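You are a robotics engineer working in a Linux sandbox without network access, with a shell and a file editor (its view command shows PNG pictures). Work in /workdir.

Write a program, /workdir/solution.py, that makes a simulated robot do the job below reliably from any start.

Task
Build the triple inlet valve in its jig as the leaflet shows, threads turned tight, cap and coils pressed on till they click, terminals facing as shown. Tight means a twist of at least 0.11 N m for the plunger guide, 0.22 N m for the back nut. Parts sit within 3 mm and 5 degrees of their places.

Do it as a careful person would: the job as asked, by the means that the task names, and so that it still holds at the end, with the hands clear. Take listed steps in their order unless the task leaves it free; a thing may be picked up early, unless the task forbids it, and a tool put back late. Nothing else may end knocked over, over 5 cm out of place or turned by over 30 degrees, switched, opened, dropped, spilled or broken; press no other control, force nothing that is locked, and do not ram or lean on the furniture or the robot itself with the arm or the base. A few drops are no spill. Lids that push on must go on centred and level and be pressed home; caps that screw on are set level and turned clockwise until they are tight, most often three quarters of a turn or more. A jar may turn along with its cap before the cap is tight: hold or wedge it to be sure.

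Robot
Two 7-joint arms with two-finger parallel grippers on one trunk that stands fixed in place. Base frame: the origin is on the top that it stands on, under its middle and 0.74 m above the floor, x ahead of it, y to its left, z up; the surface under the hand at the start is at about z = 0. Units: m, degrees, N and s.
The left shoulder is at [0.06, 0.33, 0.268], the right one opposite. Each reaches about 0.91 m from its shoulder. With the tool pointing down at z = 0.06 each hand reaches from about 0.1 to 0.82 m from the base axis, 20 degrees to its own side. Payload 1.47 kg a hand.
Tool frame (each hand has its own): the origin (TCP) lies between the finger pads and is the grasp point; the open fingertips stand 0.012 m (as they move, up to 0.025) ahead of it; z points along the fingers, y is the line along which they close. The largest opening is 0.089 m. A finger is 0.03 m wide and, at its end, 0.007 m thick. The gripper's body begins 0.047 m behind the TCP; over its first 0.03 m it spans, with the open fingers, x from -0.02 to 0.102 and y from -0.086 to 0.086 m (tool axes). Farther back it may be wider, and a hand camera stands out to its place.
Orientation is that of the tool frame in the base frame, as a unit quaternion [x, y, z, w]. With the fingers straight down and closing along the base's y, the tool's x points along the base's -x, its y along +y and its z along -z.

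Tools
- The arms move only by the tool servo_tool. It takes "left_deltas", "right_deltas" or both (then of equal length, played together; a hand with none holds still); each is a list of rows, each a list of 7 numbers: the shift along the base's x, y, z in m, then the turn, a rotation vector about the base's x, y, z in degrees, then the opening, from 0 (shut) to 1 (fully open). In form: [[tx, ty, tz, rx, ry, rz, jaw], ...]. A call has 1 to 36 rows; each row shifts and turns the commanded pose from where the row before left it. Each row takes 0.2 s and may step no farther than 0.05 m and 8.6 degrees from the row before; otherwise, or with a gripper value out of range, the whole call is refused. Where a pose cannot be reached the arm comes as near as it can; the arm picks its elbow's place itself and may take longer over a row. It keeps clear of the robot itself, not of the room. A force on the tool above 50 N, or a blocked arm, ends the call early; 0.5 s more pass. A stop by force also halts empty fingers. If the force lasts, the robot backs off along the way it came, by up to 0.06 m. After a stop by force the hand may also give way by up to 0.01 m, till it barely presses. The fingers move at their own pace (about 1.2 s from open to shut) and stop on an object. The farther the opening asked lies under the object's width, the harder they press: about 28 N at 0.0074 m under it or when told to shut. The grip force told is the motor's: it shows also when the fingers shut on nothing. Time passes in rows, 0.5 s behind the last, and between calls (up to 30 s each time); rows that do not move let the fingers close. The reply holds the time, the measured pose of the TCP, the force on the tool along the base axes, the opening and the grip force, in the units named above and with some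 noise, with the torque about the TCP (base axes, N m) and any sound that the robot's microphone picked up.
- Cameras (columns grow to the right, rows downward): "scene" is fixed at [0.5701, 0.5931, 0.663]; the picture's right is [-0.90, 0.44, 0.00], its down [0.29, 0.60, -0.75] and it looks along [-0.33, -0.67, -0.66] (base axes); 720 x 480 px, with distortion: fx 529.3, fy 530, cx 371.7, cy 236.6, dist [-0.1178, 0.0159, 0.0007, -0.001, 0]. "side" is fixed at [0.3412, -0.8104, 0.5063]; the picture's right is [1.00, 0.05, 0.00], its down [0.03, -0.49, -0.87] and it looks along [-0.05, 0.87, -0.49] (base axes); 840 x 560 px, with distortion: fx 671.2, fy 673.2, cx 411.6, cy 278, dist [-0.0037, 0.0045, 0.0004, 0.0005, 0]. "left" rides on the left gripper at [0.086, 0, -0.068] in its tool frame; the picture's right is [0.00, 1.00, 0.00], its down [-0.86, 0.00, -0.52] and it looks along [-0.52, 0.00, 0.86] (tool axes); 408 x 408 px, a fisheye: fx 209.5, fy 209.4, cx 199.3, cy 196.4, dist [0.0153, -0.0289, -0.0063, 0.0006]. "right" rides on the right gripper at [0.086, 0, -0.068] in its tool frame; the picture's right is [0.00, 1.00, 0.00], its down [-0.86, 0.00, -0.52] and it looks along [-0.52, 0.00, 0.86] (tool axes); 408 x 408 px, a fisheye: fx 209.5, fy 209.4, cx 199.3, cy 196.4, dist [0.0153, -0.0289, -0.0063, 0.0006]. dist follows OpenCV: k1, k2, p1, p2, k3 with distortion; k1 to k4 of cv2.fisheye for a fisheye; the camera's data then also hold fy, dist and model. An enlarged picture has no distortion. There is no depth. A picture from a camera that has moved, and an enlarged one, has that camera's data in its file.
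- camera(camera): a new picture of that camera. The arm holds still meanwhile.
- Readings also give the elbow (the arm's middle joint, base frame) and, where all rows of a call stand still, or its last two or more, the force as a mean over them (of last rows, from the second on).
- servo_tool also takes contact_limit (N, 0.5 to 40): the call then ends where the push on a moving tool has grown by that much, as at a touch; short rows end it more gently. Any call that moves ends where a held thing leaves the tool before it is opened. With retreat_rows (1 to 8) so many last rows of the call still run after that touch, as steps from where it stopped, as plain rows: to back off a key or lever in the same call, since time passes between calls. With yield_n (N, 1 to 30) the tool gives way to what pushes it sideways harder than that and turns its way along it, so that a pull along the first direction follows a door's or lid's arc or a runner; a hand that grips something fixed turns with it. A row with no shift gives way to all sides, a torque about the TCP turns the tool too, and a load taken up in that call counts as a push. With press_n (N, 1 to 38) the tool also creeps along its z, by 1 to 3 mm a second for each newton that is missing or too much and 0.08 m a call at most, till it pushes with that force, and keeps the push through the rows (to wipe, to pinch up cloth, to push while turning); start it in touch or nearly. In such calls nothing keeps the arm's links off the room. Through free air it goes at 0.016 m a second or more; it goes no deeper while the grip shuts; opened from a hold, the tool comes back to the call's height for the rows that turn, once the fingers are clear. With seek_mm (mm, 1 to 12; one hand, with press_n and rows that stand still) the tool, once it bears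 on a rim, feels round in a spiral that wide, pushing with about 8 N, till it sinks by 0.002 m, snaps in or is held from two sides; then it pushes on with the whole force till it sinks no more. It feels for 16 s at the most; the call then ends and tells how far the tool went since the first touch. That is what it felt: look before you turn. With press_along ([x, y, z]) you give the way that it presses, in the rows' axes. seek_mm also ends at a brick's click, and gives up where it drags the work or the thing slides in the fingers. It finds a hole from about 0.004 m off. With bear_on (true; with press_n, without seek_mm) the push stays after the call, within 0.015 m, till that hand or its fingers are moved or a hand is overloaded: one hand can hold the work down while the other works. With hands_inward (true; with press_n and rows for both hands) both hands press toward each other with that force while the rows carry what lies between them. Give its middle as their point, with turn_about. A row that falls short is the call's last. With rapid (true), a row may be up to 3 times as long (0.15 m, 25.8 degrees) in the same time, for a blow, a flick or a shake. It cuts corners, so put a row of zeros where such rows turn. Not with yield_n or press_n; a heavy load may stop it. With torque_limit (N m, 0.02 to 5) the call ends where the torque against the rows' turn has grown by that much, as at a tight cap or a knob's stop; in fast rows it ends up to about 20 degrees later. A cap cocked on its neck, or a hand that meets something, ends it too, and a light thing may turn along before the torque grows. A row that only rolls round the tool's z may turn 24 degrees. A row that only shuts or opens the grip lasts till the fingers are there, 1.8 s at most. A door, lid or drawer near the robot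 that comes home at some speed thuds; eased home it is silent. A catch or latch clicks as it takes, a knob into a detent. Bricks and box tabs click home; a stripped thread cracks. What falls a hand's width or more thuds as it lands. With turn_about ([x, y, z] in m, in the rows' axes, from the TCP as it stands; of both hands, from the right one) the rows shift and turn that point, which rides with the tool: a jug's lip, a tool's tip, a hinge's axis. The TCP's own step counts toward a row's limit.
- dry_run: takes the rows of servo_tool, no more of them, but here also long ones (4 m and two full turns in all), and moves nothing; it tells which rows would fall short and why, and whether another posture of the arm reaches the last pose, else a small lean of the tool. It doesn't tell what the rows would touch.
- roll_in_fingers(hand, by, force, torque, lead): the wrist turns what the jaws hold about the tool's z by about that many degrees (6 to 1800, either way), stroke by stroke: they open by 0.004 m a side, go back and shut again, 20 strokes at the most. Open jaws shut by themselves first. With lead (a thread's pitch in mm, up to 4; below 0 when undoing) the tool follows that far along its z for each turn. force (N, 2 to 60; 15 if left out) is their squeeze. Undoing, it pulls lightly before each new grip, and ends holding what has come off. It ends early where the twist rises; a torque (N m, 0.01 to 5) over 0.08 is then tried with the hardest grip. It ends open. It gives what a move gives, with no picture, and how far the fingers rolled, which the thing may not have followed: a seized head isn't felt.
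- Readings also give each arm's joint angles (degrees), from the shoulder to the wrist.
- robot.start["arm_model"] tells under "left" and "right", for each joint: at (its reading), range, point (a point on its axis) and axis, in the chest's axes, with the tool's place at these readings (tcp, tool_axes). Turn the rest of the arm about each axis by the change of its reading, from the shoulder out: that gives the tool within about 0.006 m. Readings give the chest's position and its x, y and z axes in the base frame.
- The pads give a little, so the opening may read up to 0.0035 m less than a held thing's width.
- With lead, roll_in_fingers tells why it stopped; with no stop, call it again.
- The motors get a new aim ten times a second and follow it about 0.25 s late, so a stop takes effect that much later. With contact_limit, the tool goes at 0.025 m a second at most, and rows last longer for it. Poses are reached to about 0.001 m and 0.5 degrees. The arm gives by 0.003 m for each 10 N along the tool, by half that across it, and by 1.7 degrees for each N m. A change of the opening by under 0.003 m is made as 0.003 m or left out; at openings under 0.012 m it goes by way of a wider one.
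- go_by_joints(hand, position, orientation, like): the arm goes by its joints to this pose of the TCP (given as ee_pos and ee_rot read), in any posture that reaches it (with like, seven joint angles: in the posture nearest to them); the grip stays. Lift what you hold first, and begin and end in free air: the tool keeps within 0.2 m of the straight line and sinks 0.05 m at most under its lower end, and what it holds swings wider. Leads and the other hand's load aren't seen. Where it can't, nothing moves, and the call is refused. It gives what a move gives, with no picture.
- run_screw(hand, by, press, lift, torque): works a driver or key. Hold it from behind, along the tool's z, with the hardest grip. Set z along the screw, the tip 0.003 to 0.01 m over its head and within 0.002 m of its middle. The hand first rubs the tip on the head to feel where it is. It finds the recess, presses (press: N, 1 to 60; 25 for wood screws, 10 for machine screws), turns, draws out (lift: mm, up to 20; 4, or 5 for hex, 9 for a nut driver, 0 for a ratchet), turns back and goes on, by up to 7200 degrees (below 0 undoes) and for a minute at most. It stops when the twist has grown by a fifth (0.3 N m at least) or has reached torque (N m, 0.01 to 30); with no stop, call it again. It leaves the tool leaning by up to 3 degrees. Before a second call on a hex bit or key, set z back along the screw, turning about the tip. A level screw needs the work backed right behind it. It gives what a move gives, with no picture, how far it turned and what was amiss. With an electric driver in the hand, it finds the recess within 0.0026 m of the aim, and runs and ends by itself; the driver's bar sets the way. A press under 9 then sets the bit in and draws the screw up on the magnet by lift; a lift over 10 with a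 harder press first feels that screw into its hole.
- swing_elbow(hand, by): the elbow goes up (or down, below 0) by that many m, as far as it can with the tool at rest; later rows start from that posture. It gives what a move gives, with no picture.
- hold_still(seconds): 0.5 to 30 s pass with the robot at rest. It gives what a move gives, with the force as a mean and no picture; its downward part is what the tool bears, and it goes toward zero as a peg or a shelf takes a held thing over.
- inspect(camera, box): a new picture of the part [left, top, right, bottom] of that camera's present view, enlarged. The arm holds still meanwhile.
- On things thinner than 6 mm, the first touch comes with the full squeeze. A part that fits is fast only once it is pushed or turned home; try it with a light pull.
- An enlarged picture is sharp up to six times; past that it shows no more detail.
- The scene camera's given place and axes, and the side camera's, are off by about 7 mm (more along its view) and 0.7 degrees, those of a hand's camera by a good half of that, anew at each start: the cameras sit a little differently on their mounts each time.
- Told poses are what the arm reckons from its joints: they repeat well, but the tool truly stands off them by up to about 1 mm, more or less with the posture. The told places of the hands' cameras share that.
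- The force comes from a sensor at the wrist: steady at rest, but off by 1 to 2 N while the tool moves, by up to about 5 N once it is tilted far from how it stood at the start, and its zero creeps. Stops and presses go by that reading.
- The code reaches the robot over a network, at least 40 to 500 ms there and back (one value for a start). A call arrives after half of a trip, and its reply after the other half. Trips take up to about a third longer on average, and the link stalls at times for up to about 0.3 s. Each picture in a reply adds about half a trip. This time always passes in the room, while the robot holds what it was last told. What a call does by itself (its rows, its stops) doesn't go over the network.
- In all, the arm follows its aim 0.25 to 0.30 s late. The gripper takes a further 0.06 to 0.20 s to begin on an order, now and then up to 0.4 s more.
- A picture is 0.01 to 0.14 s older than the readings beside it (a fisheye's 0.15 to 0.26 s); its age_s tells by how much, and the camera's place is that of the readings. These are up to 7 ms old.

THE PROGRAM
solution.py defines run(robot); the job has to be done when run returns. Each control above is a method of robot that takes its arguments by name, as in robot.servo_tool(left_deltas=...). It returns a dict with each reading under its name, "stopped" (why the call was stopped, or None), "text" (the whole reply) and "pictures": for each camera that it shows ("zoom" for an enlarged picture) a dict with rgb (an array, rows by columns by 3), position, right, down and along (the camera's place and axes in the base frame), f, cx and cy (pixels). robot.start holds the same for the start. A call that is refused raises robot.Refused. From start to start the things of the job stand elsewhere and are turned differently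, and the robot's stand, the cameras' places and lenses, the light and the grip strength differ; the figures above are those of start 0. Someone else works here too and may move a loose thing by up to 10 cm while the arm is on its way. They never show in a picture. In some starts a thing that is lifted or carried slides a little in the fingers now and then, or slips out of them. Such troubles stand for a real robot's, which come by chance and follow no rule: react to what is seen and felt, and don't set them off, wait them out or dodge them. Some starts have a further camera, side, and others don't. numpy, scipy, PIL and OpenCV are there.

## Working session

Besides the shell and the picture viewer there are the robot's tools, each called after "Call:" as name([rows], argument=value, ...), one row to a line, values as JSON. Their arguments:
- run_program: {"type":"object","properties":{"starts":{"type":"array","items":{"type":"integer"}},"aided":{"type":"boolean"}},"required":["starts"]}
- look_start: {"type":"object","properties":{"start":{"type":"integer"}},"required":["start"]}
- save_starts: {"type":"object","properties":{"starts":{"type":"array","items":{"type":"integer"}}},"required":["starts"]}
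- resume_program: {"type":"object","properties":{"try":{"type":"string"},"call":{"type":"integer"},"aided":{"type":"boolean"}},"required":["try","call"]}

Start 0 reads:
time: 0.0
left_ee_pos: [0.3835, 0.0786, 0.3091]
left_ee_rot: [0.0, 1.0, 0.0, 0.0]
left_contact_force: [0.0, 0.0, 0.0]
left_torque: [0.0, 0.0, 0.0]
left_gripper_width: 0.0887
left_gripper_force: 0.0
left_joint angles: [39.7, -13.5, -1.7, 117.8, -0.4, 75.7, -141.8]
left_elbow: [0.0479, 0.3419, 0.5649]
right_ee_pos: [0.4104, -0.2131, 0.2725]
right_ee_rot: [0.001, 1.0, -0.001, 0.001]
right_contact_force: [0.0, 0.0, 0.0]
right_torque: [0.0, 0.0, 0.0]
right_gripper_width: 0.0887
right_gripper_force: 0.1
right_joint angles: [78.6, -34.4, -48.4, 129.0, -25.9, 76.9, -137.9]
right_elbow: [0.0709, -0.472, 0.529]
chest position: [-0.0001, -0.0, 0.2679]
chest axes: [[1.0, -0.0002, 0.0], [0.0002, 1.0, 0.0], [0.0, 0.0, 1.0]]
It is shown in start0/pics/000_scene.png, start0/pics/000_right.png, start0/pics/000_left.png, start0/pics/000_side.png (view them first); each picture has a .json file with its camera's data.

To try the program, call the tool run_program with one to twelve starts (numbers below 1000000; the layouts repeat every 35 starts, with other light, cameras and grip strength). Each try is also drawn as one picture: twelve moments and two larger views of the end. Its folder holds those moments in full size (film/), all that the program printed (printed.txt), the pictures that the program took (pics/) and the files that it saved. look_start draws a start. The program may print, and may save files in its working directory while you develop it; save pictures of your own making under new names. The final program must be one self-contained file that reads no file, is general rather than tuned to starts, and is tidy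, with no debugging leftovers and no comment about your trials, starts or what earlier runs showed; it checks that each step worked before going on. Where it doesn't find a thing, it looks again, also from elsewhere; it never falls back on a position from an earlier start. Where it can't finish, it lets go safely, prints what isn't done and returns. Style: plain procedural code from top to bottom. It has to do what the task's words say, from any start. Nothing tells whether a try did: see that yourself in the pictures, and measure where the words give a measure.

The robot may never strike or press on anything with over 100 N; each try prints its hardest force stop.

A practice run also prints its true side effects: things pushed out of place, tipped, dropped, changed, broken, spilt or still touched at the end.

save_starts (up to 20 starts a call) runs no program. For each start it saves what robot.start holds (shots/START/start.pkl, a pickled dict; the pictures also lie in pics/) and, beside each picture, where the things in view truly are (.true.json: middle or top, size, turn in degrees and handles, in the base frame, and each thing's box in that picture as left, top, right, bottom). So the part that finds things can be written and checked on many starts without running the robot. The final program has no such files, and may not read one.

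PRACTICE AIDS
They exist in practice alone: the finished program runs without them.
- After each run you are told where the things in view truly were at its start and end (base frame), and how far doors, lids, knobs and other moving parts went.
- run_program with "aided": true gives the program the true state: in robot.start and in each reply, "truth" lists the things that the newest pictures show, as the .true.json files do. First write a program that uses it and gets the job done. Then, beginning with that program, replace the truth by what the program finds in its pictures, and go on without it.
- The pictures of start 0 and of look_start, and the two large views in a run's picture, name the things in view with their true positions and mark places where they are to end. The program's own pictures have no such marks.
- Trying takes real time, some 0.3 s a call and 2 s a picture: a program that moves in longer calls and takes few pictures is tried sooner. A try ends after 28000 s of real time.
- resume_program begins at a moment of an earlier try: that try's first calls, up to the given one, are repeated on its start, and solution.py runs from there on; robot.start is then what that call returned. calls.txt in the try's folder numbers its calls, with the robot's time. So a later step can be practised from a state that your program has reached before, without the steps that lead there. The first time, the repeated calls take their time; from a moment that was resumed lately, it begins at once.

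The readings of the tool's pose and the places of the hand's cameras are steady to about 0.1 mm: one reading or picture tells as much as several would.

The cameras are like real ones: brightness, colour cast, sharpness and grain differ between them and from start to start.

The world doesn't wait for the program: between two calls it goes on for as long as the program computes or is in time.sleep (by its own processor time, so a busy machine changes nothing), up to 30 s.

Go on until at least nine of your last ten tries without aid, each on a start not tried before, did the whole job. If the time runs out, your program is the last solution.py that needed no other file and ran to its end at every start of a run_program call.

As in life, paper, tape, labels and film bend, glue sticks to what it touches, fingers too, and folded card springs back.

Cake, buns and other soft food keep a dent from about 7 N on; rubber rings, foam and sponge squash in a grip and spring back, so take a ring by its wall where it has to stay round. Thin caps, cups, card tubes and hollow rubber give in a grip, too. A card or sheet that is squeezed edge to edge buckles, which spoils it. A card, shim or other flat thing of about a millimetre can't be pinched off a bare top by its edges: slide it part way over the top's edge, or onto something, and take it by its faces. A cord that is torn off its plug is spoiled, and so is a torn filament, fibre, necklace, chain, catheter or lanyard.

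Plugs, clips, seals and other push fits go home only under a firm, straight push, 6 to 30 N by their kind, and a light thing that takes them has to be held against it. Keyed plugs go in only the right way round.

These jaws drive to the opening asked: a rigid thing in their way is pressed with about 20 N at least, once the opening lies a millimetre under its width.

```bash
cd /workdir; ls -laR . | head -60; nproc; free -g; python3 -V; python3 -c "import cv2, numpy, scipy; print(cv2.__version__, numpy.__version__, scipy.__version__)"
```

```text
.:
total 16
drwxr-xr-x  4 agent agent 4096 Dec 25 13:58 .
drwxr-xr-x 22 root  root  4096 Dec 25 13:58 ..
drwxr-xr-x  2 agent agent 4096 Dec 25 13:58 pics
drwxr-xr-x  3 agent agent 4096 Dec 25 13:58 start0

./pics:
total 8
drwxr-xr-x 2 agent agent 4096 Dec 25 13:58 .
drwxr-xr-x 4 agent agent 4096 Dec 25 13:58 ..

./start0:
total 12
drwxr-xr-x 3 agent agent 4096 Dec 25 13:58 .
drwxr-xr-x 4 agent agent 4096 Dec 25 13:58 ..
drwxr-xr-x 2 agent agent 4096 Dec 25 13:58 pics

./start0/pics:
total 1452
drwxr-xr-x 2 agent agent   4096 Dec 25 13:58 .
drwxr-xr-x 3 agent agent   4096 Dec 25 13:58 ..
-rw-r--r-- 1 agent agent    272 Jan  1  1970 000_left.json
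-rw-r--r-- 1 agent agent 234957 Jan  1  1970 000_left.png
-rw-r--r-- 1 agent agent    275 Jan  1  1970 000_right.json
-rw-r--r-- 1 agent agent 213338 Jan  1  1970 000_right.png
-rw-r--r-- 1 agent agent    274 Jan  1  1970 000_scene.json
-rw-r--r-- 1 agent agent 473786 Jan  1  1970 000_scene.png
-rw-r--r-- 1 agent agent    275 Jan  1  1970 000_side.json
-rw-r--r-- 1 agent agent 529653 Jan  1  1970 000_side.png
2
               total        used        free      shared  buff/cache   available
Mem:               3           0           3           0           0           3
Swap:              0           0           0
Python 3.13.15
4.12.0 2.3.5 1.16.1
```

View /workdir/start0/pics/000_scene.png

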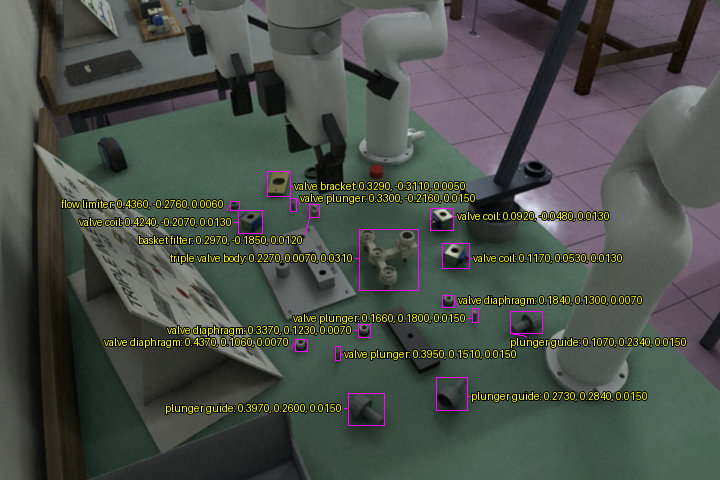

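View /workdir/start0/pics/000_side.png

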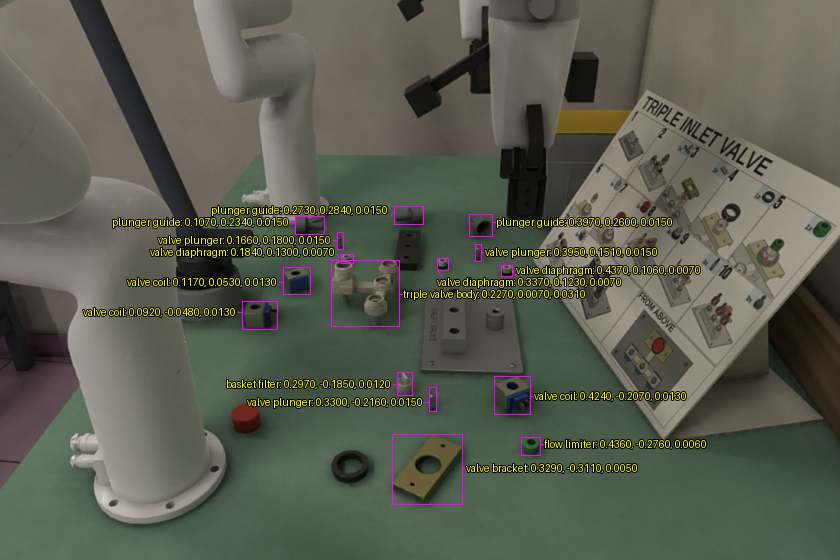

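View /workdir/start0/pics/000_left.png

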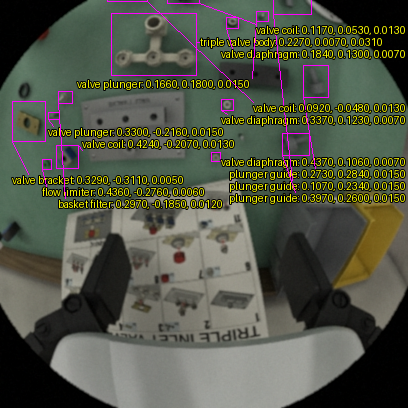

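View /workdir/start0/pics/000_right.png

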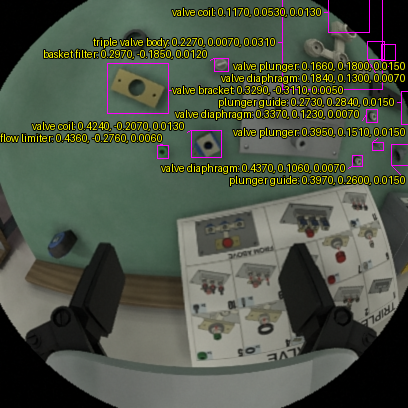

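Call:
save_starts(starts=[0,1,2,3,4,5,6,7,8,9,10,11,12,13,14,15,16,17,18,19])

```text
shots/0: start.pkl, pics/000_scene.true.json, pics/000_right.true.json, pics/000_left.true.json, pics/000_side.true.json
shots/1: start.pkl, pics/000_scene.true.json, pics/000_right.true.json, pics/000_left.true.json, pics/000_side.true.json
shots/2: start.pkl, pics/000_scene.true.json, pics/000_right.true.json, pics/000_left.true.json, pics/000_side.true.json
shots/3: start.pkl, pics/000_scene.true.json, pics/000_right.true.json, pics/000_left.true.json, pics/000_side.true.json
shots/4: start.pkl, pics/000_scene.true.json, pics/000_right.true.json, pics/000_left.true.json, pics/000_side.true.json
shots/5: start.pkl, pics/000_scene.true.json, pics/000_right.true.json, pics/000_left.true.json, pics/000_side.true.json
shots/6: start.pkl, pics/000_scene.true.json, pics/000_right.true.json, pics/000_left.true.json, pics/000_side.true.json
shots/7: start.pkl, pics/000_scene.true.json, pics/000_right.true.json, pics/000_left.true.json, pics/000_side.true.json
shots/8: start.pkl, pics/000_scene.true.json, pics/000_right.true.json, pics/000_left.true.json, pics/000_side.true.json
shots/9: start.pkl, pics/000_scene.true.json, pics/000_right.true.json, pics/000_left.true.json, pics/000_side.true.json
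shots/10: start.pkl, pics/000_scene.true.json, pics/000_right.true.json, pics/000_left.true.json, pics/000_side.true.json
shots/11: start.pkl, pics/000_scene.true.json, pics/000_right.true.json, pics/000_left.true.json, pics/000_side.true.json
shots/12: start.pkl, pics/000_scene.true.json, pics/000_right.true.json, pics/000_left.true.json, pics/000_side.true.json
shots/13: start.pkl, pics/000_scene.true.json, pics/000_right.true.json, pics/000_left.true.json, pics/000_side.true.json
shots/14: start.pkl, pics/000_scene.true.json, pics/000_right.true.json, pics/000_left.true.json, pics/000_side.true.json
shots/15: start.pkl, pics/000_scene.true.json, pics/000_right.true.json, pics/000_left.true.json, pics/000_side.true.json
shots/16: start.pkl, pics/000_scene.true.json, pics/000_right.true.json, pics/000_left.true.json, pics/000_side.true.json
shots/17: start.pkl, pics/000_scene.true.json, pics/000_right.true.json, pics/000_left.true.json, pics/000_side.true.json
shots/18: start.pkl, pics/000_scene.true.json, pics/000_right.true.json, pics/000_left.true.json, pics/000_side.true.json
shots/19: start.pkl, pics/000_scene.true.json, pics/000_right.true.json, pics/000_left.true.json, pics/000_side.true.json
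```

```bash
cd /workdir; cat start0/pics/*.json; ls -R shots | head -40
```

```text
{"position": [0.2957, 0.0784, 0.377], "right": [0.0012, 1.0, -0.001], "down": [0.8558, -0.0006, 0.5173], "along": [0.5173, -0.0015, -0.8558], "f": 209.5, "cx": 199.3, "cy": 196.4, "fy": 209.4, "dist": [0.0153, -0.0289, -0.0063, 0.0006], "model": "fisheye", "age_s": 0.205}{"position": [0.3235, -0.2125, 0.3415], "right": [0.0022, 1.0, -0.0026], "down": [0.8552, -0.0005, 0.5183], "along": [0.5183, -0.0033, -0.8552], "f": 209.5, "cx": 199.3, "cy": 196.4, "fy": 209.4, "dist": [0.0153, -0.0289, -0.0063, 0.0006], "model": "fisheye", "age_s": 0.206}{"position": [0.5701, 0.5931, 0.663], "right": [-0.8981, 0.4397, 0.0], "down": [0.2919, 0.5963, -0.7478], "along": [-0.3288, -0.6716, -0.6639], "f": 529.3, "cx": 371.7, "cy": 236.6, "fy": 530.0, "dist": [-0.1178, 0.0159, 0.0007, -0.001, 0], "model": "radial", "age_s": 0.04}{"position": [0.3412, -0.8104, 0.5063], "right": [0.9985, 0.0546, 0.0], "down": [0.0267, -0.4887, -0.872], "along": [-0.0476, 0.8707, -0.4894], "f": 671.2, "cx": 411.6, "cy": 278.0, "fy": 673.2, "dist": [-0.0037, 0.0045, 0.0004, 0.0005, 0], "model": "radial", "age_s": 0.039}shots:
0
1
10
11
12
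13
14
15
16
17
18
19
2
3
4
5
6
7
8
9

shots/0:
pics
start.pkl

shots/0/pics:
000_left.json
000_left.png
000_left.true.json
000_right.json
000_right.png
000_right.true.json
000_scene.json
000_scene.png
000_scene.true.json
000_side.json
000_side.png
000_side.true.json
```

Call:
save_starts(starts=[20,21,22,23,24,25,26,27,28,29,30,31,32,33,34])

```text
shots/20: start.pkl, pics/000_scene.true.json, pics/000_right.true.json, pics/000_left.true.json, pics/000_side.true.json
shots/21: start.pkl, pics/000_scene.true.json, pics/000_right.true.json, pics/000_left.true.json, pics/000_side.true.json
shots/22: start.pkl, pics/000_scene.true.json, pics/000_right.true.json, pics/000_left.true.json, pics/000_side.true.json
shots/23: start.pkl, pics/000_scene.true.json, pics/000_right.true.json, pics/000_left.true.json, pics/000_side.true.json
shots/24: start.pkl, pics/000_scene.true.json, pics/000_right.true.json, pics/000_left.true.json, pics/000_side.true.json
shots/25: start.pkl, pics/000_scene.true.json, pics/000_right.true.json, pics/000_left.true.json, pics/000_side.true.json
shots/26: start.pkl, pics/000_scene.true.json, pics/000_right.true.json, pics/000_left.true.json, pics/000_side.true.json
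shots/27: start.pkl, pics/000_scene.true.json, pics/000_right.true.json, pics/000_left.true.json, pics/000_side.true.json
shots/28: start.pkl, pics/000_scene.true.json, pics/000_right.true.json, pics/000_left.true.json, pics/000_side.true.json
shots/29: start.pkl, pics/000_scene.true.json, pics/000_right.true.json, pics/000_left.true.json, pics/000_side.true.json
shots/30: start.pkl, pics/000_scene.true.json, pics/000_right.true.json, pics/000_left.true.json, pics/000_side.true.json
shots/31: start.pkl, pics/000_scene.true.json, pics/000_right.true.json, pics/000_left.true.json, pics/000_side.true.json
shots/32: start.pkl, pics/000_scene.true.json, pics/000_right.true.json, pics/000_left.true.json, pics/000_side.true.json
shots/33: start.pkl, pics/000_scene.true.json, pics/000_right.true.json, pics/000_left.true.json, pics/000_side.true.json
shots/34: start.pkl, pics/000_scene.true.json, pics/000_right.true.json, pics/000_left.true.json, pics/000_side.true.json
```

```bash
cd /workdir; python3 -c "
import json,pickle
for c in ['side']:
    print(json.dumps(json.load(open('shots/0/pics/000_%s.true.json'%c))))
s=pickle.load(open('shots/0/start.pkl','rb'))
for k,v in s.items():
    if k=='pictures': print(k,{a:list(b.keys()) for a,b in v.items()})
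    else: print(k,v)
"
```

```text
{"time_s": 0.0, "things": [{"name": "triple valve body", "centre": [0.227, 0.007, 0.031], "size": [0.13, 0.085, 0.062], "yaw": 85.0, "tilt": 0, "foot_top_z": [0.0, 0.062], "box": [331, 260, 399, 326]}, {"name": "valve diaphragm", "centre": [0.184, 0.13, 0.007], "size": [0.018, 0.018, 0.013], "yaw": 35.0, "tilt": 0, "foot_top_z": [0.0, 0.013], "box": [341, 254, 353, 263]}, {"name": "valve plunger", "centre": [0.166, 0.18, 0.015], "size": [0.008, 0.008, 0.03], "yaw": 13.0, "tilt": 0, "foot_top_z": [0.0, 0.03], "box": [337, 232, 343, 249]}, {"name": "valve diaphragm", "centre": [0.337, 0.123, 0.007], "size": [0.018, 0.018, 0.013], "yaw": 153.0, "tilt": 0, "foot_top_z": [0.0, 0.013], "box": [437, 258, 448, 270]}, {"name": "valve plunger", "centre": [0.395, 0.151, 0.015], "size": [0.008, 0.008, 0.03], "yaw": 31.0, "tilt": 0, "foot_top_z": [0.0, 0.03], "box": [475, 244, 481, 261]}, {"name": "valve diaphragm", "centre": [0.437, 0.106, 0.007], "size": [0.018, 0.018, 0.013], "yaw": 100.0, "tilt": 0, "foot_top_z": [0.0, 0.013], "box": [501, 265, 512, 276]}, {"name": "valve plunger", "centre": [0.33, -0.216, 0.015], "size": [0.008, 0.008, 0.03], "yaw": -111.0, "tilt": 0, "foot_top_z": [0.0, 0.03], "box": [429, 387, 436, 411]}, {"name": "valve bracket", "centre": [0.329, -0.311, 0.005], "size": [0.08, 0.036, 0.009], "yaw": 62.0, "tilt": 0, "foot_top_z": [0.0, 0.009], "box": [392, 434, 462, 504]}, {"name": "flow limiter", "centre": [0.436, -0.276, 0.006], "size": [0.018, 0.018, 0.011], "yaw": -42.0, "tilt": 0, "foot_top_z": [0.0, 0.011], "box": [521, 437, 540, 455]}, {"name": "basket filter", "centre": [0.297, -0.185, 0.012], "size": [0.018, 0.018, 0.023], "yaw": -65.0, "tilt": 0, "foot_top_z": [0.0, 0.023], "box": [397, 372, 412, 395]}, {"name": "plunger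 guide", "centre": [0.273, 0.284, 0.015], "size": [0.031, 0.031, 0.047], "yaw": -157.0, "tilt": 90, "foot_top_z": [0.0, 0.031], "box": [394, 206, 423, 224]}, {"name": "valve coil", "centre": [0.424, -0.207, 0.013], "size": [0.031, 0.043, 0.026], "yaw": 31.0, "tilt": 0, "foot_top_z": [0.0, 0.026], "box": [494, 376, 530, 414]}, {"name": "plunger guide", "centre": [0.107, 0.234, 0.015], "size": [0.031, 0.031, 0.047], "yaw": -2.0, "tilt": 90, "foot_top_z": [0.0, 0.031], "box": [295, 216, 324, 234]}, {"name": "valve coil", "centre": [0.117, 0.053, 0.013], "size": [0.031, 0.043, 0.026], "yaw": -148.0, "tilt": 0, "foot_top_z": [0.0, 0.026], "box": [283, 267, 310, 294]}, {"name": "plunger guide", "centre": [0.397, 0.26, 0.015], "size": [0.031, 0.031, 0.047], "yaw": 114.0, "tilt": 90, "foot_top_z": [0.0, 0.031], "box": [469, 214, 492, 236]}, {"name": "valve coil", "centre": [0.092, -0.048, 0.013], "size": [0.031, 0.043, 0.026], "yaw": 93.0, "tilt": 0, "foot_top_z": [0.0, 0.026], "box": [242, 301, 277, 329]}]}
stopped None
text time: 0.0
left_ee_pos: [0.3835, 0.0786, 0.3091]
left_ee_rot: [0.0, 1.0, 0.0, 0.0]
left_contact_force: [0.0, 0.0, 0.0]
left_torque: [0.0, 0.0, 0.0]
left_gripper_width: 0.0887
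left_gripper_force: 0.0
left_joint angles: [39.7, -13.5, -1.7, 117.8, -0.4, 75.7, -141.8]
left_elbow: [0.0479, 0.3419, 0.5649]
right_ee_pos: [0.4104, -0.2131, 0.2725]
right_ee_rot: [0.001, 1.0, -0.001, 0.001]
right_contact_force: [0.0, 0.0, 0.0]
right_torque: [0.0, 0.0, 0.0]
right_gripper_width: 0.0887
right_gripper_force: 0.1
right_joint angles: [78.6, -34.4, -48.4, 129.0, -25.9, 76.9, -137.9]
right_elbow: [0.0709, -0.472, 0.529]
chest position: [-0.0001, -0.0, 0.2679]
chest axes: [[1.0, -0.0002, 0.0], [0.0002, 1.0, 0.0], [0.0, 0.0, 1.0]]
time 0.0
left_ee_pos [0.3835, 0.0786, 0.3091]
left_ee_rot [0.0, 1.0, 0.0, 0.0]
left_contact_force [0.0, 0.0, 0.0]
left_torque [0.0, 0.0, 0.0]
left_gripper_width 0.0887
left_gripper_force 0.0
left_joint angles [39.7, -13.5, -1.7, 117.8, -0.4, 75.7, -141.8]
left_elbow [0.0479, 0.3419, 0.5649]
right_ee_pos [0.4104, -0.2131, 0.2725]
right_ee_rot [0.001, 1.0, -0.001, 0.001]
right_contact_force [0.0, 0.0, 0.0]
right_torque [0.0, 0.0, 0.0]
right_gripper_width 0.0887
right_gripper_force 0.1
right_joint angles [78.6, -34.4, -48.4, 129.0, -25.9, 76.9, -137.9]
right_elbow [0.0709, -0.472, 0.529]
chest position [-0.0001, -0.0, 0.2679]
chest axes [[1.0, -0.0002, 0.0], [0.0002, 1.0, 0.0], [0.0, 0.0, 1.0]]
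pictures {'scene': ['position', 'right', 'down', 'along', 'f', 'cx', 'cy', 'fy', 'dist', 'model', 'age_s', 'rgb'], 'right': ['position', 'right', 'down', 'along', 'f', 'cx', 'cy', 'fy', 'dist', 'model', 'age_s', 'rgb'], 'left': ['position', 'right', 'down', 'along', 'f', 'cx', 'cy', 'fy', 'dist', 'model', 'age_s', 'rgb'], 'side': ['position', 'right', 'down', 'along', 'f', 'cx', 'cy', 'fy', 'dist', 'model', 'age_s', 'rgb']}
arm_model {'left': {'at': [39.73, -13.53, -1.68, 117.8, -0.38, 75.71, -141.83], 'range': [[-175.0, 175.0], [-116.0, 118.0], [-175.0, 175.0], [-3.0, 181.0], [-175.0, 175.0], [-95.0, 178.0], [-175.0, 175.0]], 'point': [[0.06, 0.33, 0.0], [0.06, 0.33, 0.0], [0.0073, 0.3738, 0.2849], [0.0475, 0.3424, 0.2972], [0.3237, 0.1257, 0.2878], [0.3237, 0.1257, 0.2878], [0.3834, 0.0787, 0.1908]], 'axis': [[0.0, 0.0, -1.0], [0.6392, 0.769, 0.0], [0.1798, -0.1495, -0.9723], [0.6171, 0.7869, -0.0069], [-0.7615, 0.5993, 0.2467], [0.6184, 0.7859, -0.0004], [0.0002, 0.0003, 1.0]], 'slides': [False, False, False, False, False, False, False], 'tcp': [0.3834, 0.0786, 0.041], 'tool_axes': [[-1.0, 0.0004, 0.0002], [0.0004, 1.0, -0.0003], [-0.0002, -0.0003, -1.0]]}, 'right': {'at': [78.64, -34.45, -48.44, 129.0, -25.89, 76.89, -137.94], 'range': [[-175.0, 175.0], [-116.0, 118.0], [-175.0, 175.0], [-3.0, 181.0], [-175.0, 175.0], [-95.0, 178.0], [-175.0, 175.0]], 'point': [[0.06, -0.33, 0.0], [0.06, -0.33, 0.0], [0.0273, -0.4925, 0.2417], [0.0715, -0.4721, 0.2614], [0.3538, -0.2635, 0.2515], [0.3538, -0.2635, 0.2515], [0.4104, -0.2128, 0.1544]], 'axis': [[0.0, 0.0, 1.0], [-0.9804, 0.1971, 0.0], [-0.1115, -0.5546, 0.8246], [-0.5288, 0.7357, 0.4233], [0.7241, 0.6512, -0.2273], [-0.6691, 0.7432, -0.0022], [0.0011, -0.002, -1.0]], 'slides': [False, False, False, False, False, False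, False], 'tcp': [0.4106, -0.2131, 0.0046], 'tool_axes': [[-1.0, 0.001, -0.0011], [0.001, 1.0, -0.002], [0.0011, -0.002, -1.0]]}}
```

View /workdir/shots/0/pics/000_side.png

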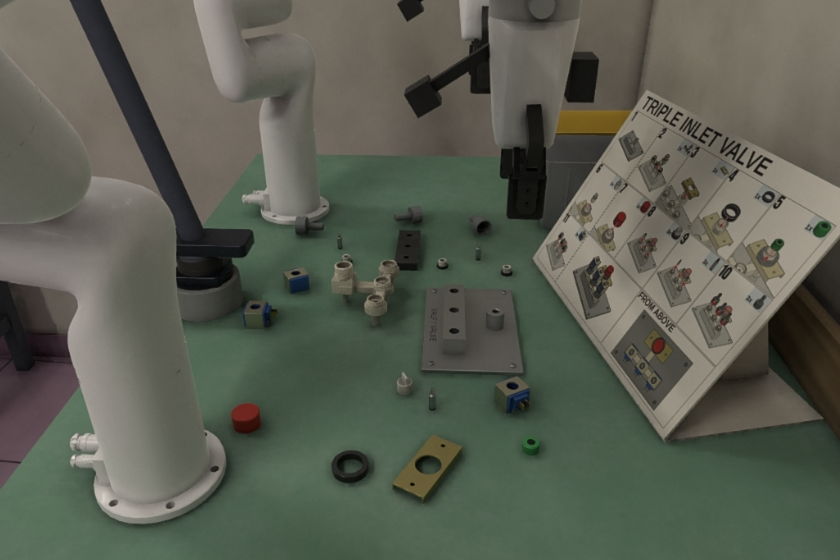

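```bash
cd /workdir; mkdir -p dev; cat > dev/sheet.py <<'E'
import sys,cv2,numpy as np
def sheet(paths,out,cols=3,w=None):
    ims=[cv2.imread(p) for p in paths]
    ims=[i if i is not None else np.zeros((480,720,3),np.uint8) for i in ims]
    if w is None: w=ims[0].shape[1]
    h=int(ims[0].shape[0]*w/ims[0].shape[1])
    ims=[cv2.resize(i,(w,h),interpolation=cv2.INTER_AREA if i.shape[1]>w else cv2.INTER_CUBIC) for i in ims]
    for i,p in zip(ims,paths): cv2.putText(i,'/'.join(p.split('/')[-3:])[-34:],(4,14),0,0.45,(0,255,255),1)
    while len(ims)%cols: ims.append(np.zeros_like(ims[0]))
    cv2.imwrite(out,np.vstack([np.hstack(ims[i:i+cols]) for i in range(0,len(ims),cols)]))
if __name__=='__main__':
    sheet(sys.argv[4:],sys.argv[1],int(sys.argv[2]),int(sys.argv[3]))
E
python3 dev/sheet.py dev/a.png 3 660 shots/{1,2,3,4,5,6,7,8,9}/pics/000_scene.png
python3 - <<'E'
import json,glob,pickle,collections
for s in range(35):
    th={}
    for f in glob.glob(f'shots/{s}/pics/*.true.json'):
        for t in json.load(open(f))['things']:
            th[(t['name'],tuple(t['centre']))]=t
    c=collections.Counter((k[0],t['tilt']) for k,t in th.items())
    st=pickle.load(open(f'shots/{s}/start.pkl','rb'))
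    print(s,list(st['pictures']),st['left_ee_pos'],st['right_ee_pos'],[(k[0].split()[-1],k[1],v) for k,v in sorted(c.items())])
E
```

```text
0 ['scene', 'right', 'left', 'side'] [0.3835, 0.0786, 0.3091] [0.4104, -0.2131, 0.2725] [('filter', 0, 1), ('limiter', 0, 1), ('guide', 90, 3), ('body', 0, 1), ('bracket', 0, 1), ('coil', 0, 3), ('diaphragm', 0, 3), ('plunger', 0, 3)]
1 ['scene', 'right', 'left', 'side'] [0.3702, 0.2773, 0.3552] [0.3899, -0.0343, 0.3276] [('filter', 0, 1), ('limiter', 0, 1), ('guide', 90, 3), ('body', 0, 1), ('bracket', 0, 1), ('coil', 0, 3), ('diaphragm', 0, 3), ('plunger', 0, 3)]
2 ['scene', 'right', 'left', 'side'] [0.548, 0.0813, 0.2688] [0.4021, -0.2292, 0.3187] [('filter', 0, 1), ('limiter', 0, 1), ('guide', 90, 3), ('body', 0, 1), ('bracket', 0, 1), ('coil', 0, 3), ('diaphragm', 0, 3), ('plunger', 0, 3)]
3 ['scene', 'right', 'left', 'side'] [0.4093, 0.2787, 0.3374] [0.3813, -0.0907, 0.3461] [('filter', 0, 1), ('limiter', 0, 1), ('guide', 90, 3), ('body', 0, 1), ('bracket', 0, 1), ('coil', 0, 3), ('diaphragm', 0, 3), ('plunger', 0, 3)]
4 ['scene', 'right', 'left', 'side'] [0.4008, 0.5001, 0.261] [0.4556, 0.0816, 0.2762] [('filter', 0, 1), ('limiter', 0, 1), ('guide', 90, 3), ('body', 0, 1), ('bracket', 0, 1), ('coil', 0, 3), ('diaphragm', 0, 3), ('plunger', 0, 3)]
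5 ['scene', 'right', 'left', 'side'] [0.4618, 0.0319, 0.334] [0.3748, -0.2713, 0.3054] [('filter', 0, 1), ('limiter', 0, 1), ('guide', 90, 3), ('body', 0, 1), ('bracket', 0, 1), ('coil', 0, 3), ('diaphragm', 0, 3), ('plunger', 0, 3)]
6 ['scene', 'right', 'left', 'side'] [0.4621, 0.0219, 0.3015] [0.4239, -0.4967, 0.3342] [('filter', 0, 1), ('limiter', 0, 1), ('guide', 90, 3), ('body', 0, 1), ('bracket', 0, 1), ('coil', 0, 3), ('diaphragm', 0, 3), ('plunger', 0, 3)]
7 ['scene', 'right', 'left', 'side'] [0.3775, 0.1036, 0.3285] [0.3653, -0.1414, 0.3534] [('filter', 0, 1), ('limiter', 0, 1), ('guide', 90, 3), ('body', 0, 1), ('bracket', 0, 1), ('coil', 0, 3), ('diaphragm', 0, 3), ('plunger', 0, 3)]
8 ['scene', 'right', 'left', 'side'] [0.0682, 0.7302, 0.3426] [0.4599, 0.0506, 0.2744] [('filter', 0, 1), ('limiter', 0, 1), ('guide', 90, 3), ('body', 0, 1), ('bracket', 0, 1), ('coil', 0, 3), ('diaphragm', 0, 3), ('plunger', 0, 3)]
9 ['scene', 'right', 'left', 'side'] [0.3684, 0.132, 0.3461] [0.3578, -0.1588, 0.3521] [('filter', 0, 1), ('limiter', 0, 1), ('guide', 90, 3), ('body', 0, 1), ('bracket', 0, 1), ('coil', 0, 3), ('diaphragm', 0, 3), ('plunger', 0, 3)]
10 ['scene', 'right', 'left', 'side'] [0.3548, 0.1658, 0.3297] [0.4304, -0.1708, 0.2778] [('filter', 0, 1), ('limiter', 0, 1), ('guide', 90, 3), ('body', 0, 1), ('bracket', 0, 1), ('coil', 0, 3), ('diaphragm', 0, 3), ('plunger', 0, 3)]
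11 ['scene', 'right', 'left', 'side'] [0.3836, 0.0795, 0.3272] [0.391, -0.2479, 0.3345] [('filter', 0, 1), ('limiter', 0, 1), ('guide', 90, 3), ('body', 0, 1), ('bracket', 0, 1), ('coil', 0, 3), ('diaphragm', 0, 3), ('plunger', 0, 3)]
12 ['scene', 'right', 'left', 'side'] [0.4585, -0.0619, 0.259] [0.384, -0.5128, 0.3244] [('nut', 0, 1), ('filter', 0, 1), ('limiter', 0, 1), ('guide', 90, 3), ('body', 0, 1), ('bracket', 0, 1), ('coil', 0, 3), ('diaphragm', 0, 3), ('plunger', 0, 1), ('plunger', 90, 1)]
13 ['scene', 'right', 'left', 'side'] [0.3819, 0.0865, 0.295] [0.3656, -0.2834, 0.3542] [('filter', 0, 1), ('limiter', 0, 1), ('guide', 90, 3), ('body', 0, 1), ('bracket', 0, 1), ('coil', 0, 3), ('diaphragm', 0, 3), ('plunger', 0, 3)]
14 ['scene', 'right', 'left', 'side'] [0.3905, 0.2487, 0.3288] [0.3766, -0.1076, 0.2935] [('filter', 0, 1), ('limiter', 0, 1), ('guide', 90, 3), ('body', 0, 1), ('bracket', 0, 1), ('coil', 0, 3), ('diaphragm', 0, 3), ('plunger', 0, 3)]
15 ['scene', 'right', 'left', 'side'] [0.4111, 0.2121, 0.2785] [0.4055, -0.2228, 0.3138] [('filter', 0, 1), ('limiter', 0, 1), ('guide', 90, 3), ('body', 0, 1), ('bracket', 0, 1), ('coil', 0, 3), ('diaphragm', 0, 3), ('plunger', 0, 3)]
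16 ['scene', 'right', 'left', 'side'] [0.4617, -0.0303, 0.2467] [0.3868, -0.4133, 0.3322] [('filter', 0, 1), ('limiter', 0, 1), ('guide', 90, 2), ('guide', 106, 1), ('body', 0, 1), ('bracket', 0, 1), ('coil', 0, 3), ('diaphragm', 0, 3), ('plunger', 0, 3)]
17 ['scene', 'right', 'left', 'side'] [0.4114, 0.2117, 0.284] [0.4108, -0.2121, 0.3265] [('filter', 0, 1), ('limiter', 0, 1), ('guide', 90, 3), ('body', 0, 1), ('bracket', 0, 1), ('coil', 0, 3), ('diaphragm', 0, 3), ('plunger', 0, 3)]
18 ['scene', 'right', 'left', 'side'] [0.4613, 0.0333, 0.2248] [0.4464, -0.4951, 0.3256] [('filter', 0, 1), ('limiter', 0, 1), ('guide', 90, 3), ('body', 0, 1), ('bracket', 0, 1), ('coil', 0, 3), ('diaphragm', 0, 3), ('plunger', 0, 3)]
19 ['scene', 'right', 'left', 'side'] [0.4628, -0.0043, 0.322] [0.0686, -0.7307, 0.3143] [('filter', 0, 1), ('limiter', 0, 1), ('guide', 90, 3), ('body', 0, 1), ('bracket', 0, 1), ('coil', 0, 3), ('diaphragm', 0, 3), ('plunger', 0, 3)]
20 ['scene', 'right', 'left', 'side'] [0.4558, 0.47, 0.3388] [0.4624, -0.0155, 0.3128] [('filter', 0, 1), ('limiter', 0, 1), ('guide', 90, 3), ('body', 0, 1), ('bracket', 0, 1), ('coil', 0, 3), ('diaphragm', 0, 3), ('plunger', 0, 3)]
21 ['scene', 'right', 'left', 'side'] [0.3616, 0.5459, 0.3549] [0.4626, 0.0033, 0.3371] [('filter', 0, 1), ('limiter', 0, 1), ('guide', 90, 3), ('body', 0, 1), ('bracket', 0, 1), ('coil', 0, 3), ('diaphragm', 0, 3), ('plunger', 0, 3)]
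22 ['scene', 'right', 'left', 'side'] [0.3631, 0.1476, 0.3531] [0.4027, -0.2275, 0.2949] [('filter', 0, 1), ('limiter', 0, 1), ('guide', 90, 3), ('body', 0, 1), ('bracket', 0, 1), ('coil', 0, 3), ('diaphragm', 0, 3), ('plunger', 0, 3)]
23 ['scene', 'right', 'left', 'side'] [0.4062, 0.3232, 0.2706] [0.459, -0.0658, 0.2545] [('filter', 0, 1), ('limiter', 0, 1), ('guide', 90, 3), ('body', 0, 1), ('bracket', 0, 1), ('coil', 0, 3), ('diaphragm', 0, 3), ('plunger', 0, 3)]
24 ['scene', 'right', 'left', 'side'] [0.4775, 0.4572, 0.2502] [0.3888, -0.0503, 0.3304] [('filter', 0, 1), ('limiter', 0, 1), ('guide', 90, 3), ('body', 0, 1), ('bracket', 0, 1), ('coil', 0, 3), ('diaphragm', 0, 3), ('plunger', 0, 3)]
25 ['scene', 'right', 'left', 'side'] [0.3745, 0.1152, 0.3] [0.4127, -0.209, 0.3168] [('filter', 0, 1), ('limiter', 0, 1), ('guide', 90, 3), ('body', 0, 1), ('bracket', 0, 1), ('coil', 0, 3), ('diaphragm', 0, 3), ('plunger', 0, 3)]
26 ['scene', 'right', 'left', 'side'] [0.4149, 0.2047, 0.2927] [0.3563, -0.1634, 0.3186] [('filter', 0, 1), ('limiter', 0, 1), ('guide', 90, 3), ('body', 0, 1), ('bracket', 0, 1), ('coil', 0, 3), ('diaphragm', 0, 3), ('plunger', 0, 3)]
27 ['scene', 'right', 'left', 'side'] [0.4317, 0.474, 0.2629] [0.4624, 0.0124, 0.3203] [('filter', 0, 1), ('limiter', 0, 1), ('guide', 90, 3), ('body', 0, 1), ('bracket', 0, 1), ('coil', 0, 3), ('diaphragm', 0, 3), ('plunger', 0, 3)]
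28 ['scene', 'right', 'left', 'side'] [0.4598, -0.0575, 0.2517] [0.1865, -0.71, 0.2798] [('filter', 0, 1), ('limiter', 0, 1), ('guide', 90, 3), ('body', 0, 1), ('bracket', 0, 1), ('coil', 0, 3), ('diaphragm', 0, 3), ('plunger', 0, 3)]
29 ['scene', 'right', 'left', 'side'] [0.4488, 0.1152, 0.2858] [0.356, -0.1624, 0.3401] [('filter', 0, 1), ('limiter', 0, 1), ('guide', 90, 3), ('body', 0, 1), ('bracket', 0, 1), ('coil', 0, 3), ('diaphragm', 0, 3), ('plunger', 0, 3)]
30 ['scene', 'right', 'left', 'side'] [0.3909, 0.2475, 0.3228] [0.4458, -0.1241, 0.275] [('filter', 0, 1), ('limiter', 0, 1), ('guide', 90, 3), ('body', 0, 1), ('bracket', 0, 1), ('coil', 0, 3), ('diaphragm', 0, 3), ('plunger', 0, 2), ('plunger', 90, 1)]
31 ['scene', 'right', 'left', 'side'] [0.439, 0.1466, 0.2726] [0.4029, -0.2276, 0.2853] [('filter', 0, 1), ('limiter', 0, 1), ('guide', 90, 3), ('body', 0, 1), ('bracket', 0, 1), ('coil', 0, 3), ('diaphragm', 0, 3), ('plunger', 0, 3)]
32 ['scene', 'right', 'left', 'side'] [0.4095, 0.2172, 0.2531] [0.3621, -0.1492, 0.3337] [('filter', 0, 1), ('limiter', 0, 1), ('guide', 90, 3), ('body', 0, 1), ('bracket', 0, 1), ('coil', 0, 3), ('diaphragm', 0, 3), ('plunger', 0, 3)]
33 ['scene', 'right', 'left', 'side'] [0.36, 0.5305, 0.3338] [0.3875, 0.0544, 0.3283] [('filter', 0, 1), ('limiter', 0, 1), ('guide', 90, 3), ('body', 0, 1), ('bracket', 0, 1), ('coil', 0, 3), ('diaphragm', 0, 3), ('plunger', 0, 3)]
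34 ['scene', 'right', 'left', 'side'] [0.3775, 0.106, 0.3413] [0.355, -0.1668, 0.3237] [('filter', 0, 1), ('limiter', 0, 1), ('guide', 90, 3), ('body', 0, 1), ('bracket', 0, 1), ('coil', 0, 3), ('diaphragm', 0, 3), ('plunger', 0, 3)]
```

View /workdir/dev/a.png

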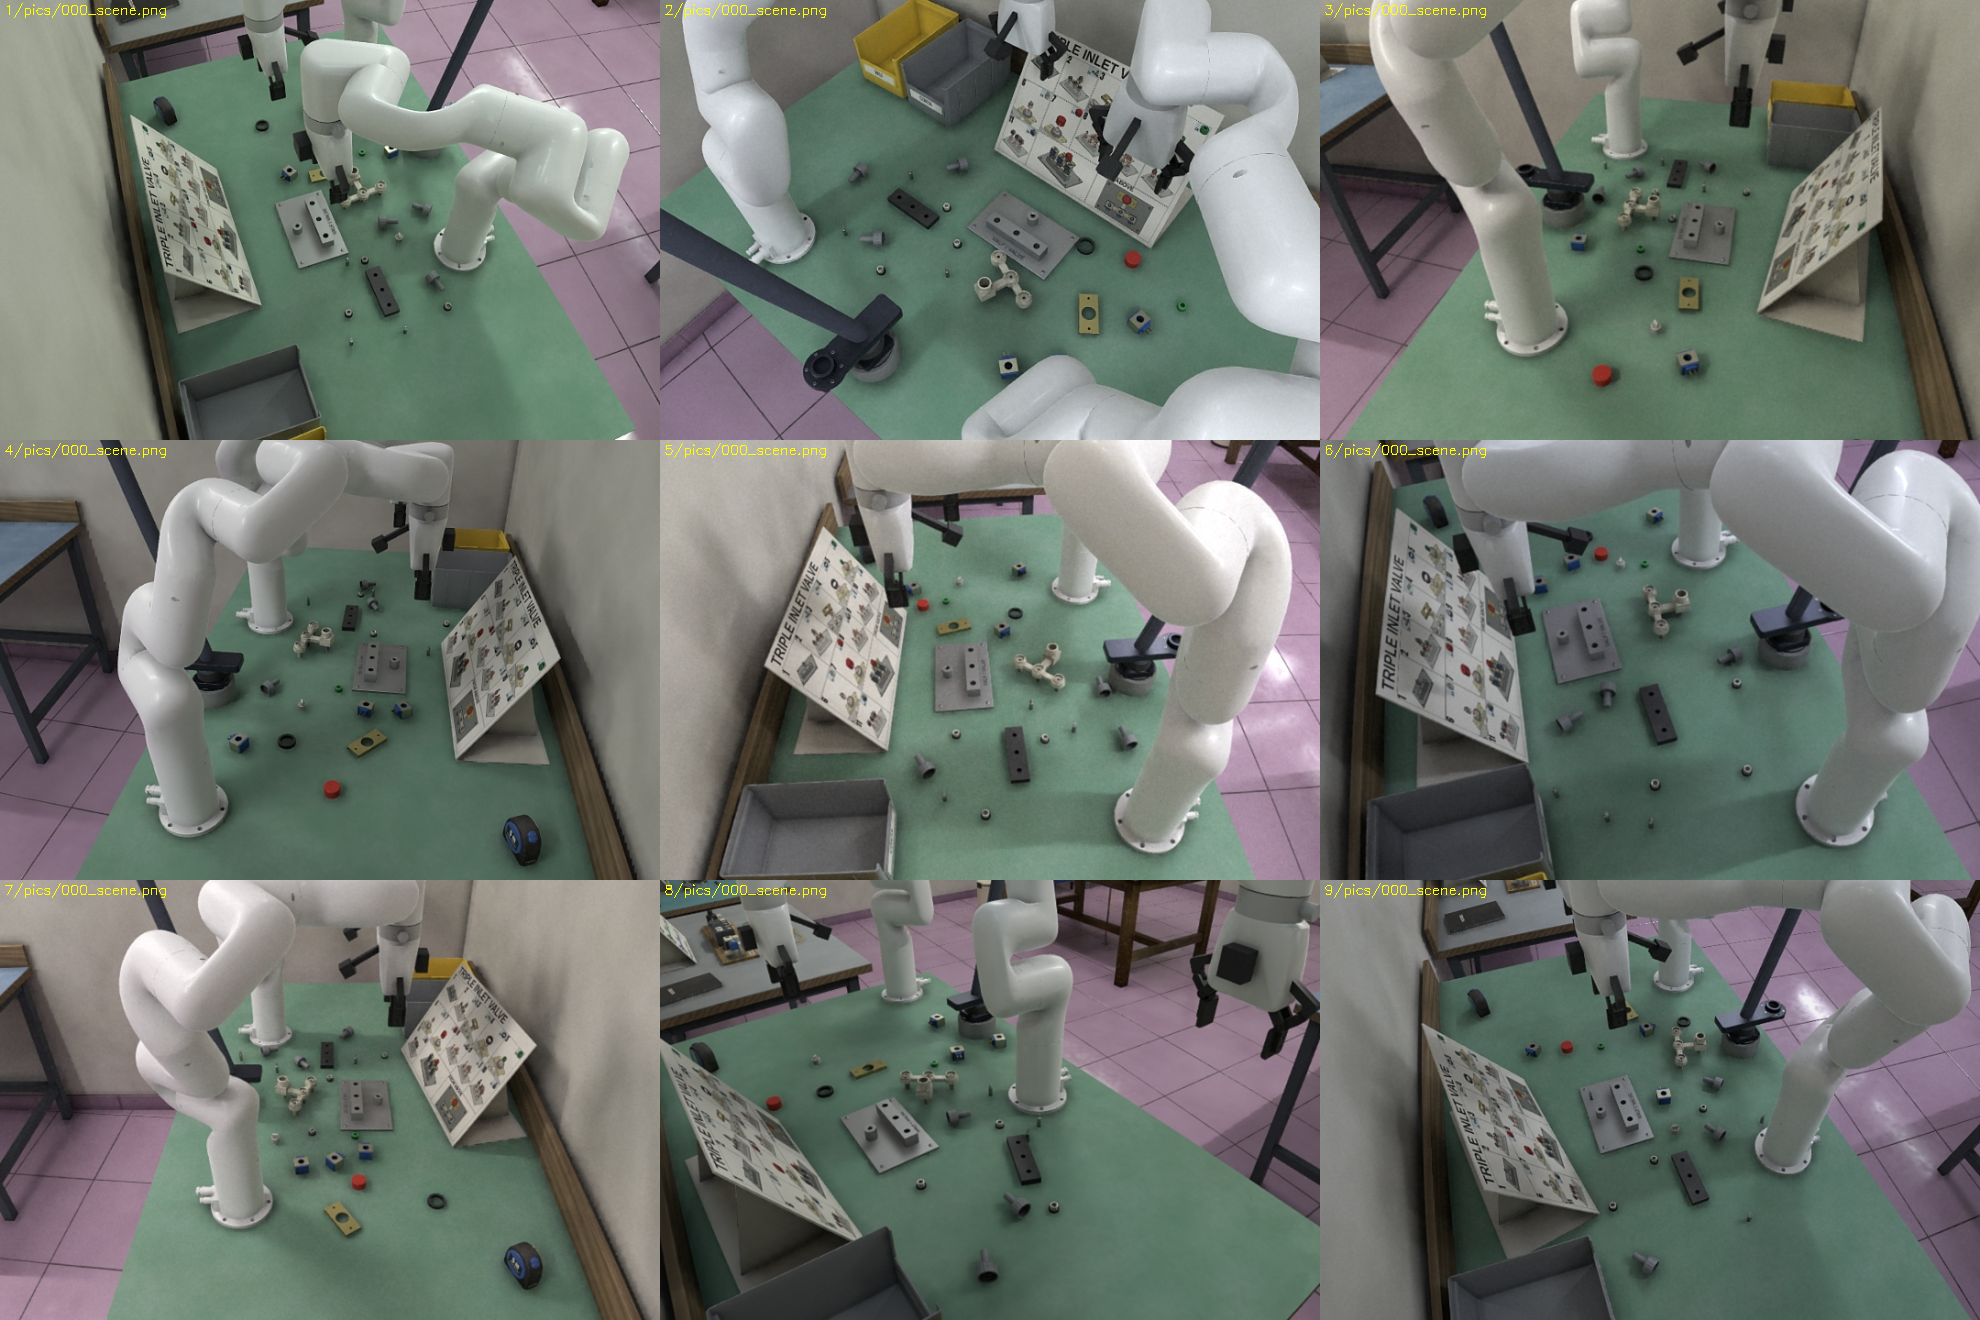

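```bash
cd /workdir; cat > solution.py <<'E'
import numpy as np, cv2, json
from scipy.spatial.transform import Rotation as Rot
def run(robot):
    print(json.dumps(robot.start.get('truth'),default=str))
    r=robot.servo_tool(left_deltas=[[-0.02,0.03,0,0,0,0,1]]*8,right_deltas=[[-0.02,-0.02,0,0,0,0,1]]*8)
    print(r['text']); print(r.keys(), r['pictures'].keys())
    r=robot.camera(camera='scene')
    print(r['text'])
    for box in ([360,30,630,280],[370,40,500,170],[480,70,620,200],[360,110,500,230],[460,150,600,280]):
        r=robot.inspect(camera='scene',box=box)
        print(r['text'],{k:(v if k!='rgb' else v.shape) for k,v in r['pictures']['zoom'].items()})
E
```

```text
(no output)
```

Call:
run_program(starts=[2], aided=true)

```text
start 2: the program ran to its end; ended at 3 s after 7 calls; force stops 0; side effects: none; picture: runs/003_start2/film.png
truly, at the start (base frame, m): triple valve body middle [0.242, -0.094, 0.031], turned 67.0 degrees; valve diaphragm middle [0.327, 0.115, 0.007], turned -44.0 degrees; valve plunger middle [0.146, 0.238, 0.015], turned 4.0 degrees; valve diaphragm middle [0.272, 0.037, 0.007], turned 24.0 degrees; valve plunger middle [0.206, 0.005, 0.015], turned -63.0 degrees; valve diaphragm middle [0.131, 0.115, 0.007], turned -42.0 degrees; valve plunger middle [0.34, 0.234, 0.015], turned 72.0 degrees; valve bracket middle [0.308, -0.258, 0.005], turned -145.0 degrees; flow limiter middle [0.431, -0.39, 0.006], turned -71.0 degrees; basket filter middle [0.169, -0.336, 0.012], turned 124.0 degrees; plunger guide middle [0.168, 0.177, 0.015], turned 129.0 degrees; valve coil middle [0.347, -0.348, 0.013], turned -13.0 degrees; plunger guide middle [0.266, 0.33, 0.015], turned -173.0 degrees; valve coil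 middle [0.187, -0.276, 0.013], turned -51.0 degrees; plunger guide middle [0.422, 0.171, 0.015], turned 148.0 degrees; valve coil middle [0.135, -0.202, 0.013], turned 137.0 degrees
truly, at the end (base frame, m): triple valve body middle [0.242, -0.094, 0.031], turned 67.0 degrees; valve diaphragm middle [0.327, 0.115, 0.007], turned -44.0 degrees; valve plunger middle [0.146, 0.238, 0.015], turned 4.0 degrees; valve diaphragm middle [0.272, 0.037, 0.007], turned 24.0 degrees; valve plunger middle [0.206, 0.005, 0.015], turned -63.0 degrees; valve diaphragm middle [0.131, 0.115, 0.007], turned -42.0 degrees; valve plunger middle [0.34, 0.234, 0.015], turned 72.0 degrees; valve bracket middle [0.308, -0.258, 0.005], turned -145.0 degrees; flow limiter middle [0.431, -0.39, 0.006], turned -71.0 degrees; basket filter middle [0.169, -0.336, 0.012], turned 124.0 degrees; plunger guide middle [0.168, 0.177, 0.015], turned 129.0 degrees; valve coil middle [0.347, -0.348, 0.013], turned -13.0 degrees; plunger guide middle [0.266, 0.33, 0.015], turned -173.0 degrees; valve coil middle [0.187, -0.276, 0.013], turned -51.0 degrees; plunger guide middle [0.422, 0.171, 0.015], turned 148.0 degrees; valve coil middle [0.135, -0.202, 0.013], turned 137.0 degrees
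ontact_force: [0.0, -0.1, -0.1]
right_torque: [0.02, -0.01, 0.0]
right_gripper_width: 0.0887
right_gripper_force: 0.0
right_joint angles: [52.9, -77.3, -28.5, 141.1, -29.9, 111.4, -145.7]
right_elbow: [-0.0859, -0.565, 0.3769]
left joints allow a turn about the tool's z of: [0.0, -360.0]
right joints allow a turn about the tool's z of: [360.0, -100.0]
chest position: [-0.0, -0.0, 0.2679]
chest axes: [[1.0, 0.0, 0.0], [0.0, 1.0, 0.0], [0.0, 0.0, 1.0]]
dict_keys(['stopped', 'text', 'time', 'left_ee_pos', 'left_ee_rot', 'left_contact_force', 'left_torque', 'left_gripper_width', 'left_gripper_force', 'left_joint angles', 'left_elbow', 'right_ee_pos', 'right_ee_rot', 'right_contact_force', 'right_torque', 'right_gripper_width', 'right_gripper_force', 'right_joint angles', 'right_elbow', "left joints allow a turn about the tool's z of", "right joints allow a turn about the tool's z of", 'chest position', 'chest axes', 'truth', 'pictures']) dict_keys([])
taken
1.86 times; it has an f, cx and cy of its own {'position': array([-0.1174, -0.3944,  0.9149]), 'right': array([ 0.6149, -0.7886,  0.    ]), 'down': array([-0.6471, -0.5046, -0.5715]), 'along': array([ 0.4507,  0.3514, -0.8206]), 'f': 1084.9, 'cx': 120.6, 'cy': 399.7, 'age_s': 0.081, 'rgb': (482, 720, 3)}
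3.60 times; it has an f, cx and cy of its own {'position': array([-0.1174, -0.3944,  0.9149]), 'right': array([ 0.6149, -0.7886,  0.    ]), 'down': array([-0.6471, -0.5046, -0.5715]), 'along': array([ 0.4507,  0.3514, -0.8206]), 'f': 2103.6, 'cx': 126.9, 'cy': 722.0, 'age_s': 0.048, 'rgb': (482, 720, 3)}
3.56 times; it has an f, cx and cy of its own {'position': array([-0.1174, -0.3944,  0.9149]), 'right': array([ 0.6149, -0.7886,  0.    ]), 'down': array([-0.6471, -0.5046, -0.5715]), 'along': array([ 0.4507,  0.3514, -0.8206]), 'f': 2078.5, 'cx': -290.9, 'cy': 612.7, 'age_s': 0.081, 'rgb': (482, 720, 3)}
3.97 times; it has an f, cx and cy of its own {'position': array([-0.1174, -0.3944,  0.9149]), 'right': array([ 0.6149, -0.7886,  0.    ]), 'down': array([-0.6471, -0.5046, -0.5715]), 'along': array([ 0.4507,  0.3514, -0.8206]), 'f': 2318.1, 'cx': 125.4, 'cy': 508.1, 'age_s': 0.058, 'rgb': (482, 720, 3)}
3.63 times; it has an f, cx and cy of its own {'position': array([-0.1174, -0.3944,  0.9149]), 'right': array([ 0.6149, -0.7886,  0.    ]), 'down': array([-0.6471, -0.5046, -0.5715]), 'along': array([ 0.4507,  0.3514, -0.8206]), 'f': 2122.2, 'cx': -225.3, 'cy': 321.6, 'age_s': 0.081, 'rgb': (482, 720, 3)}
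```

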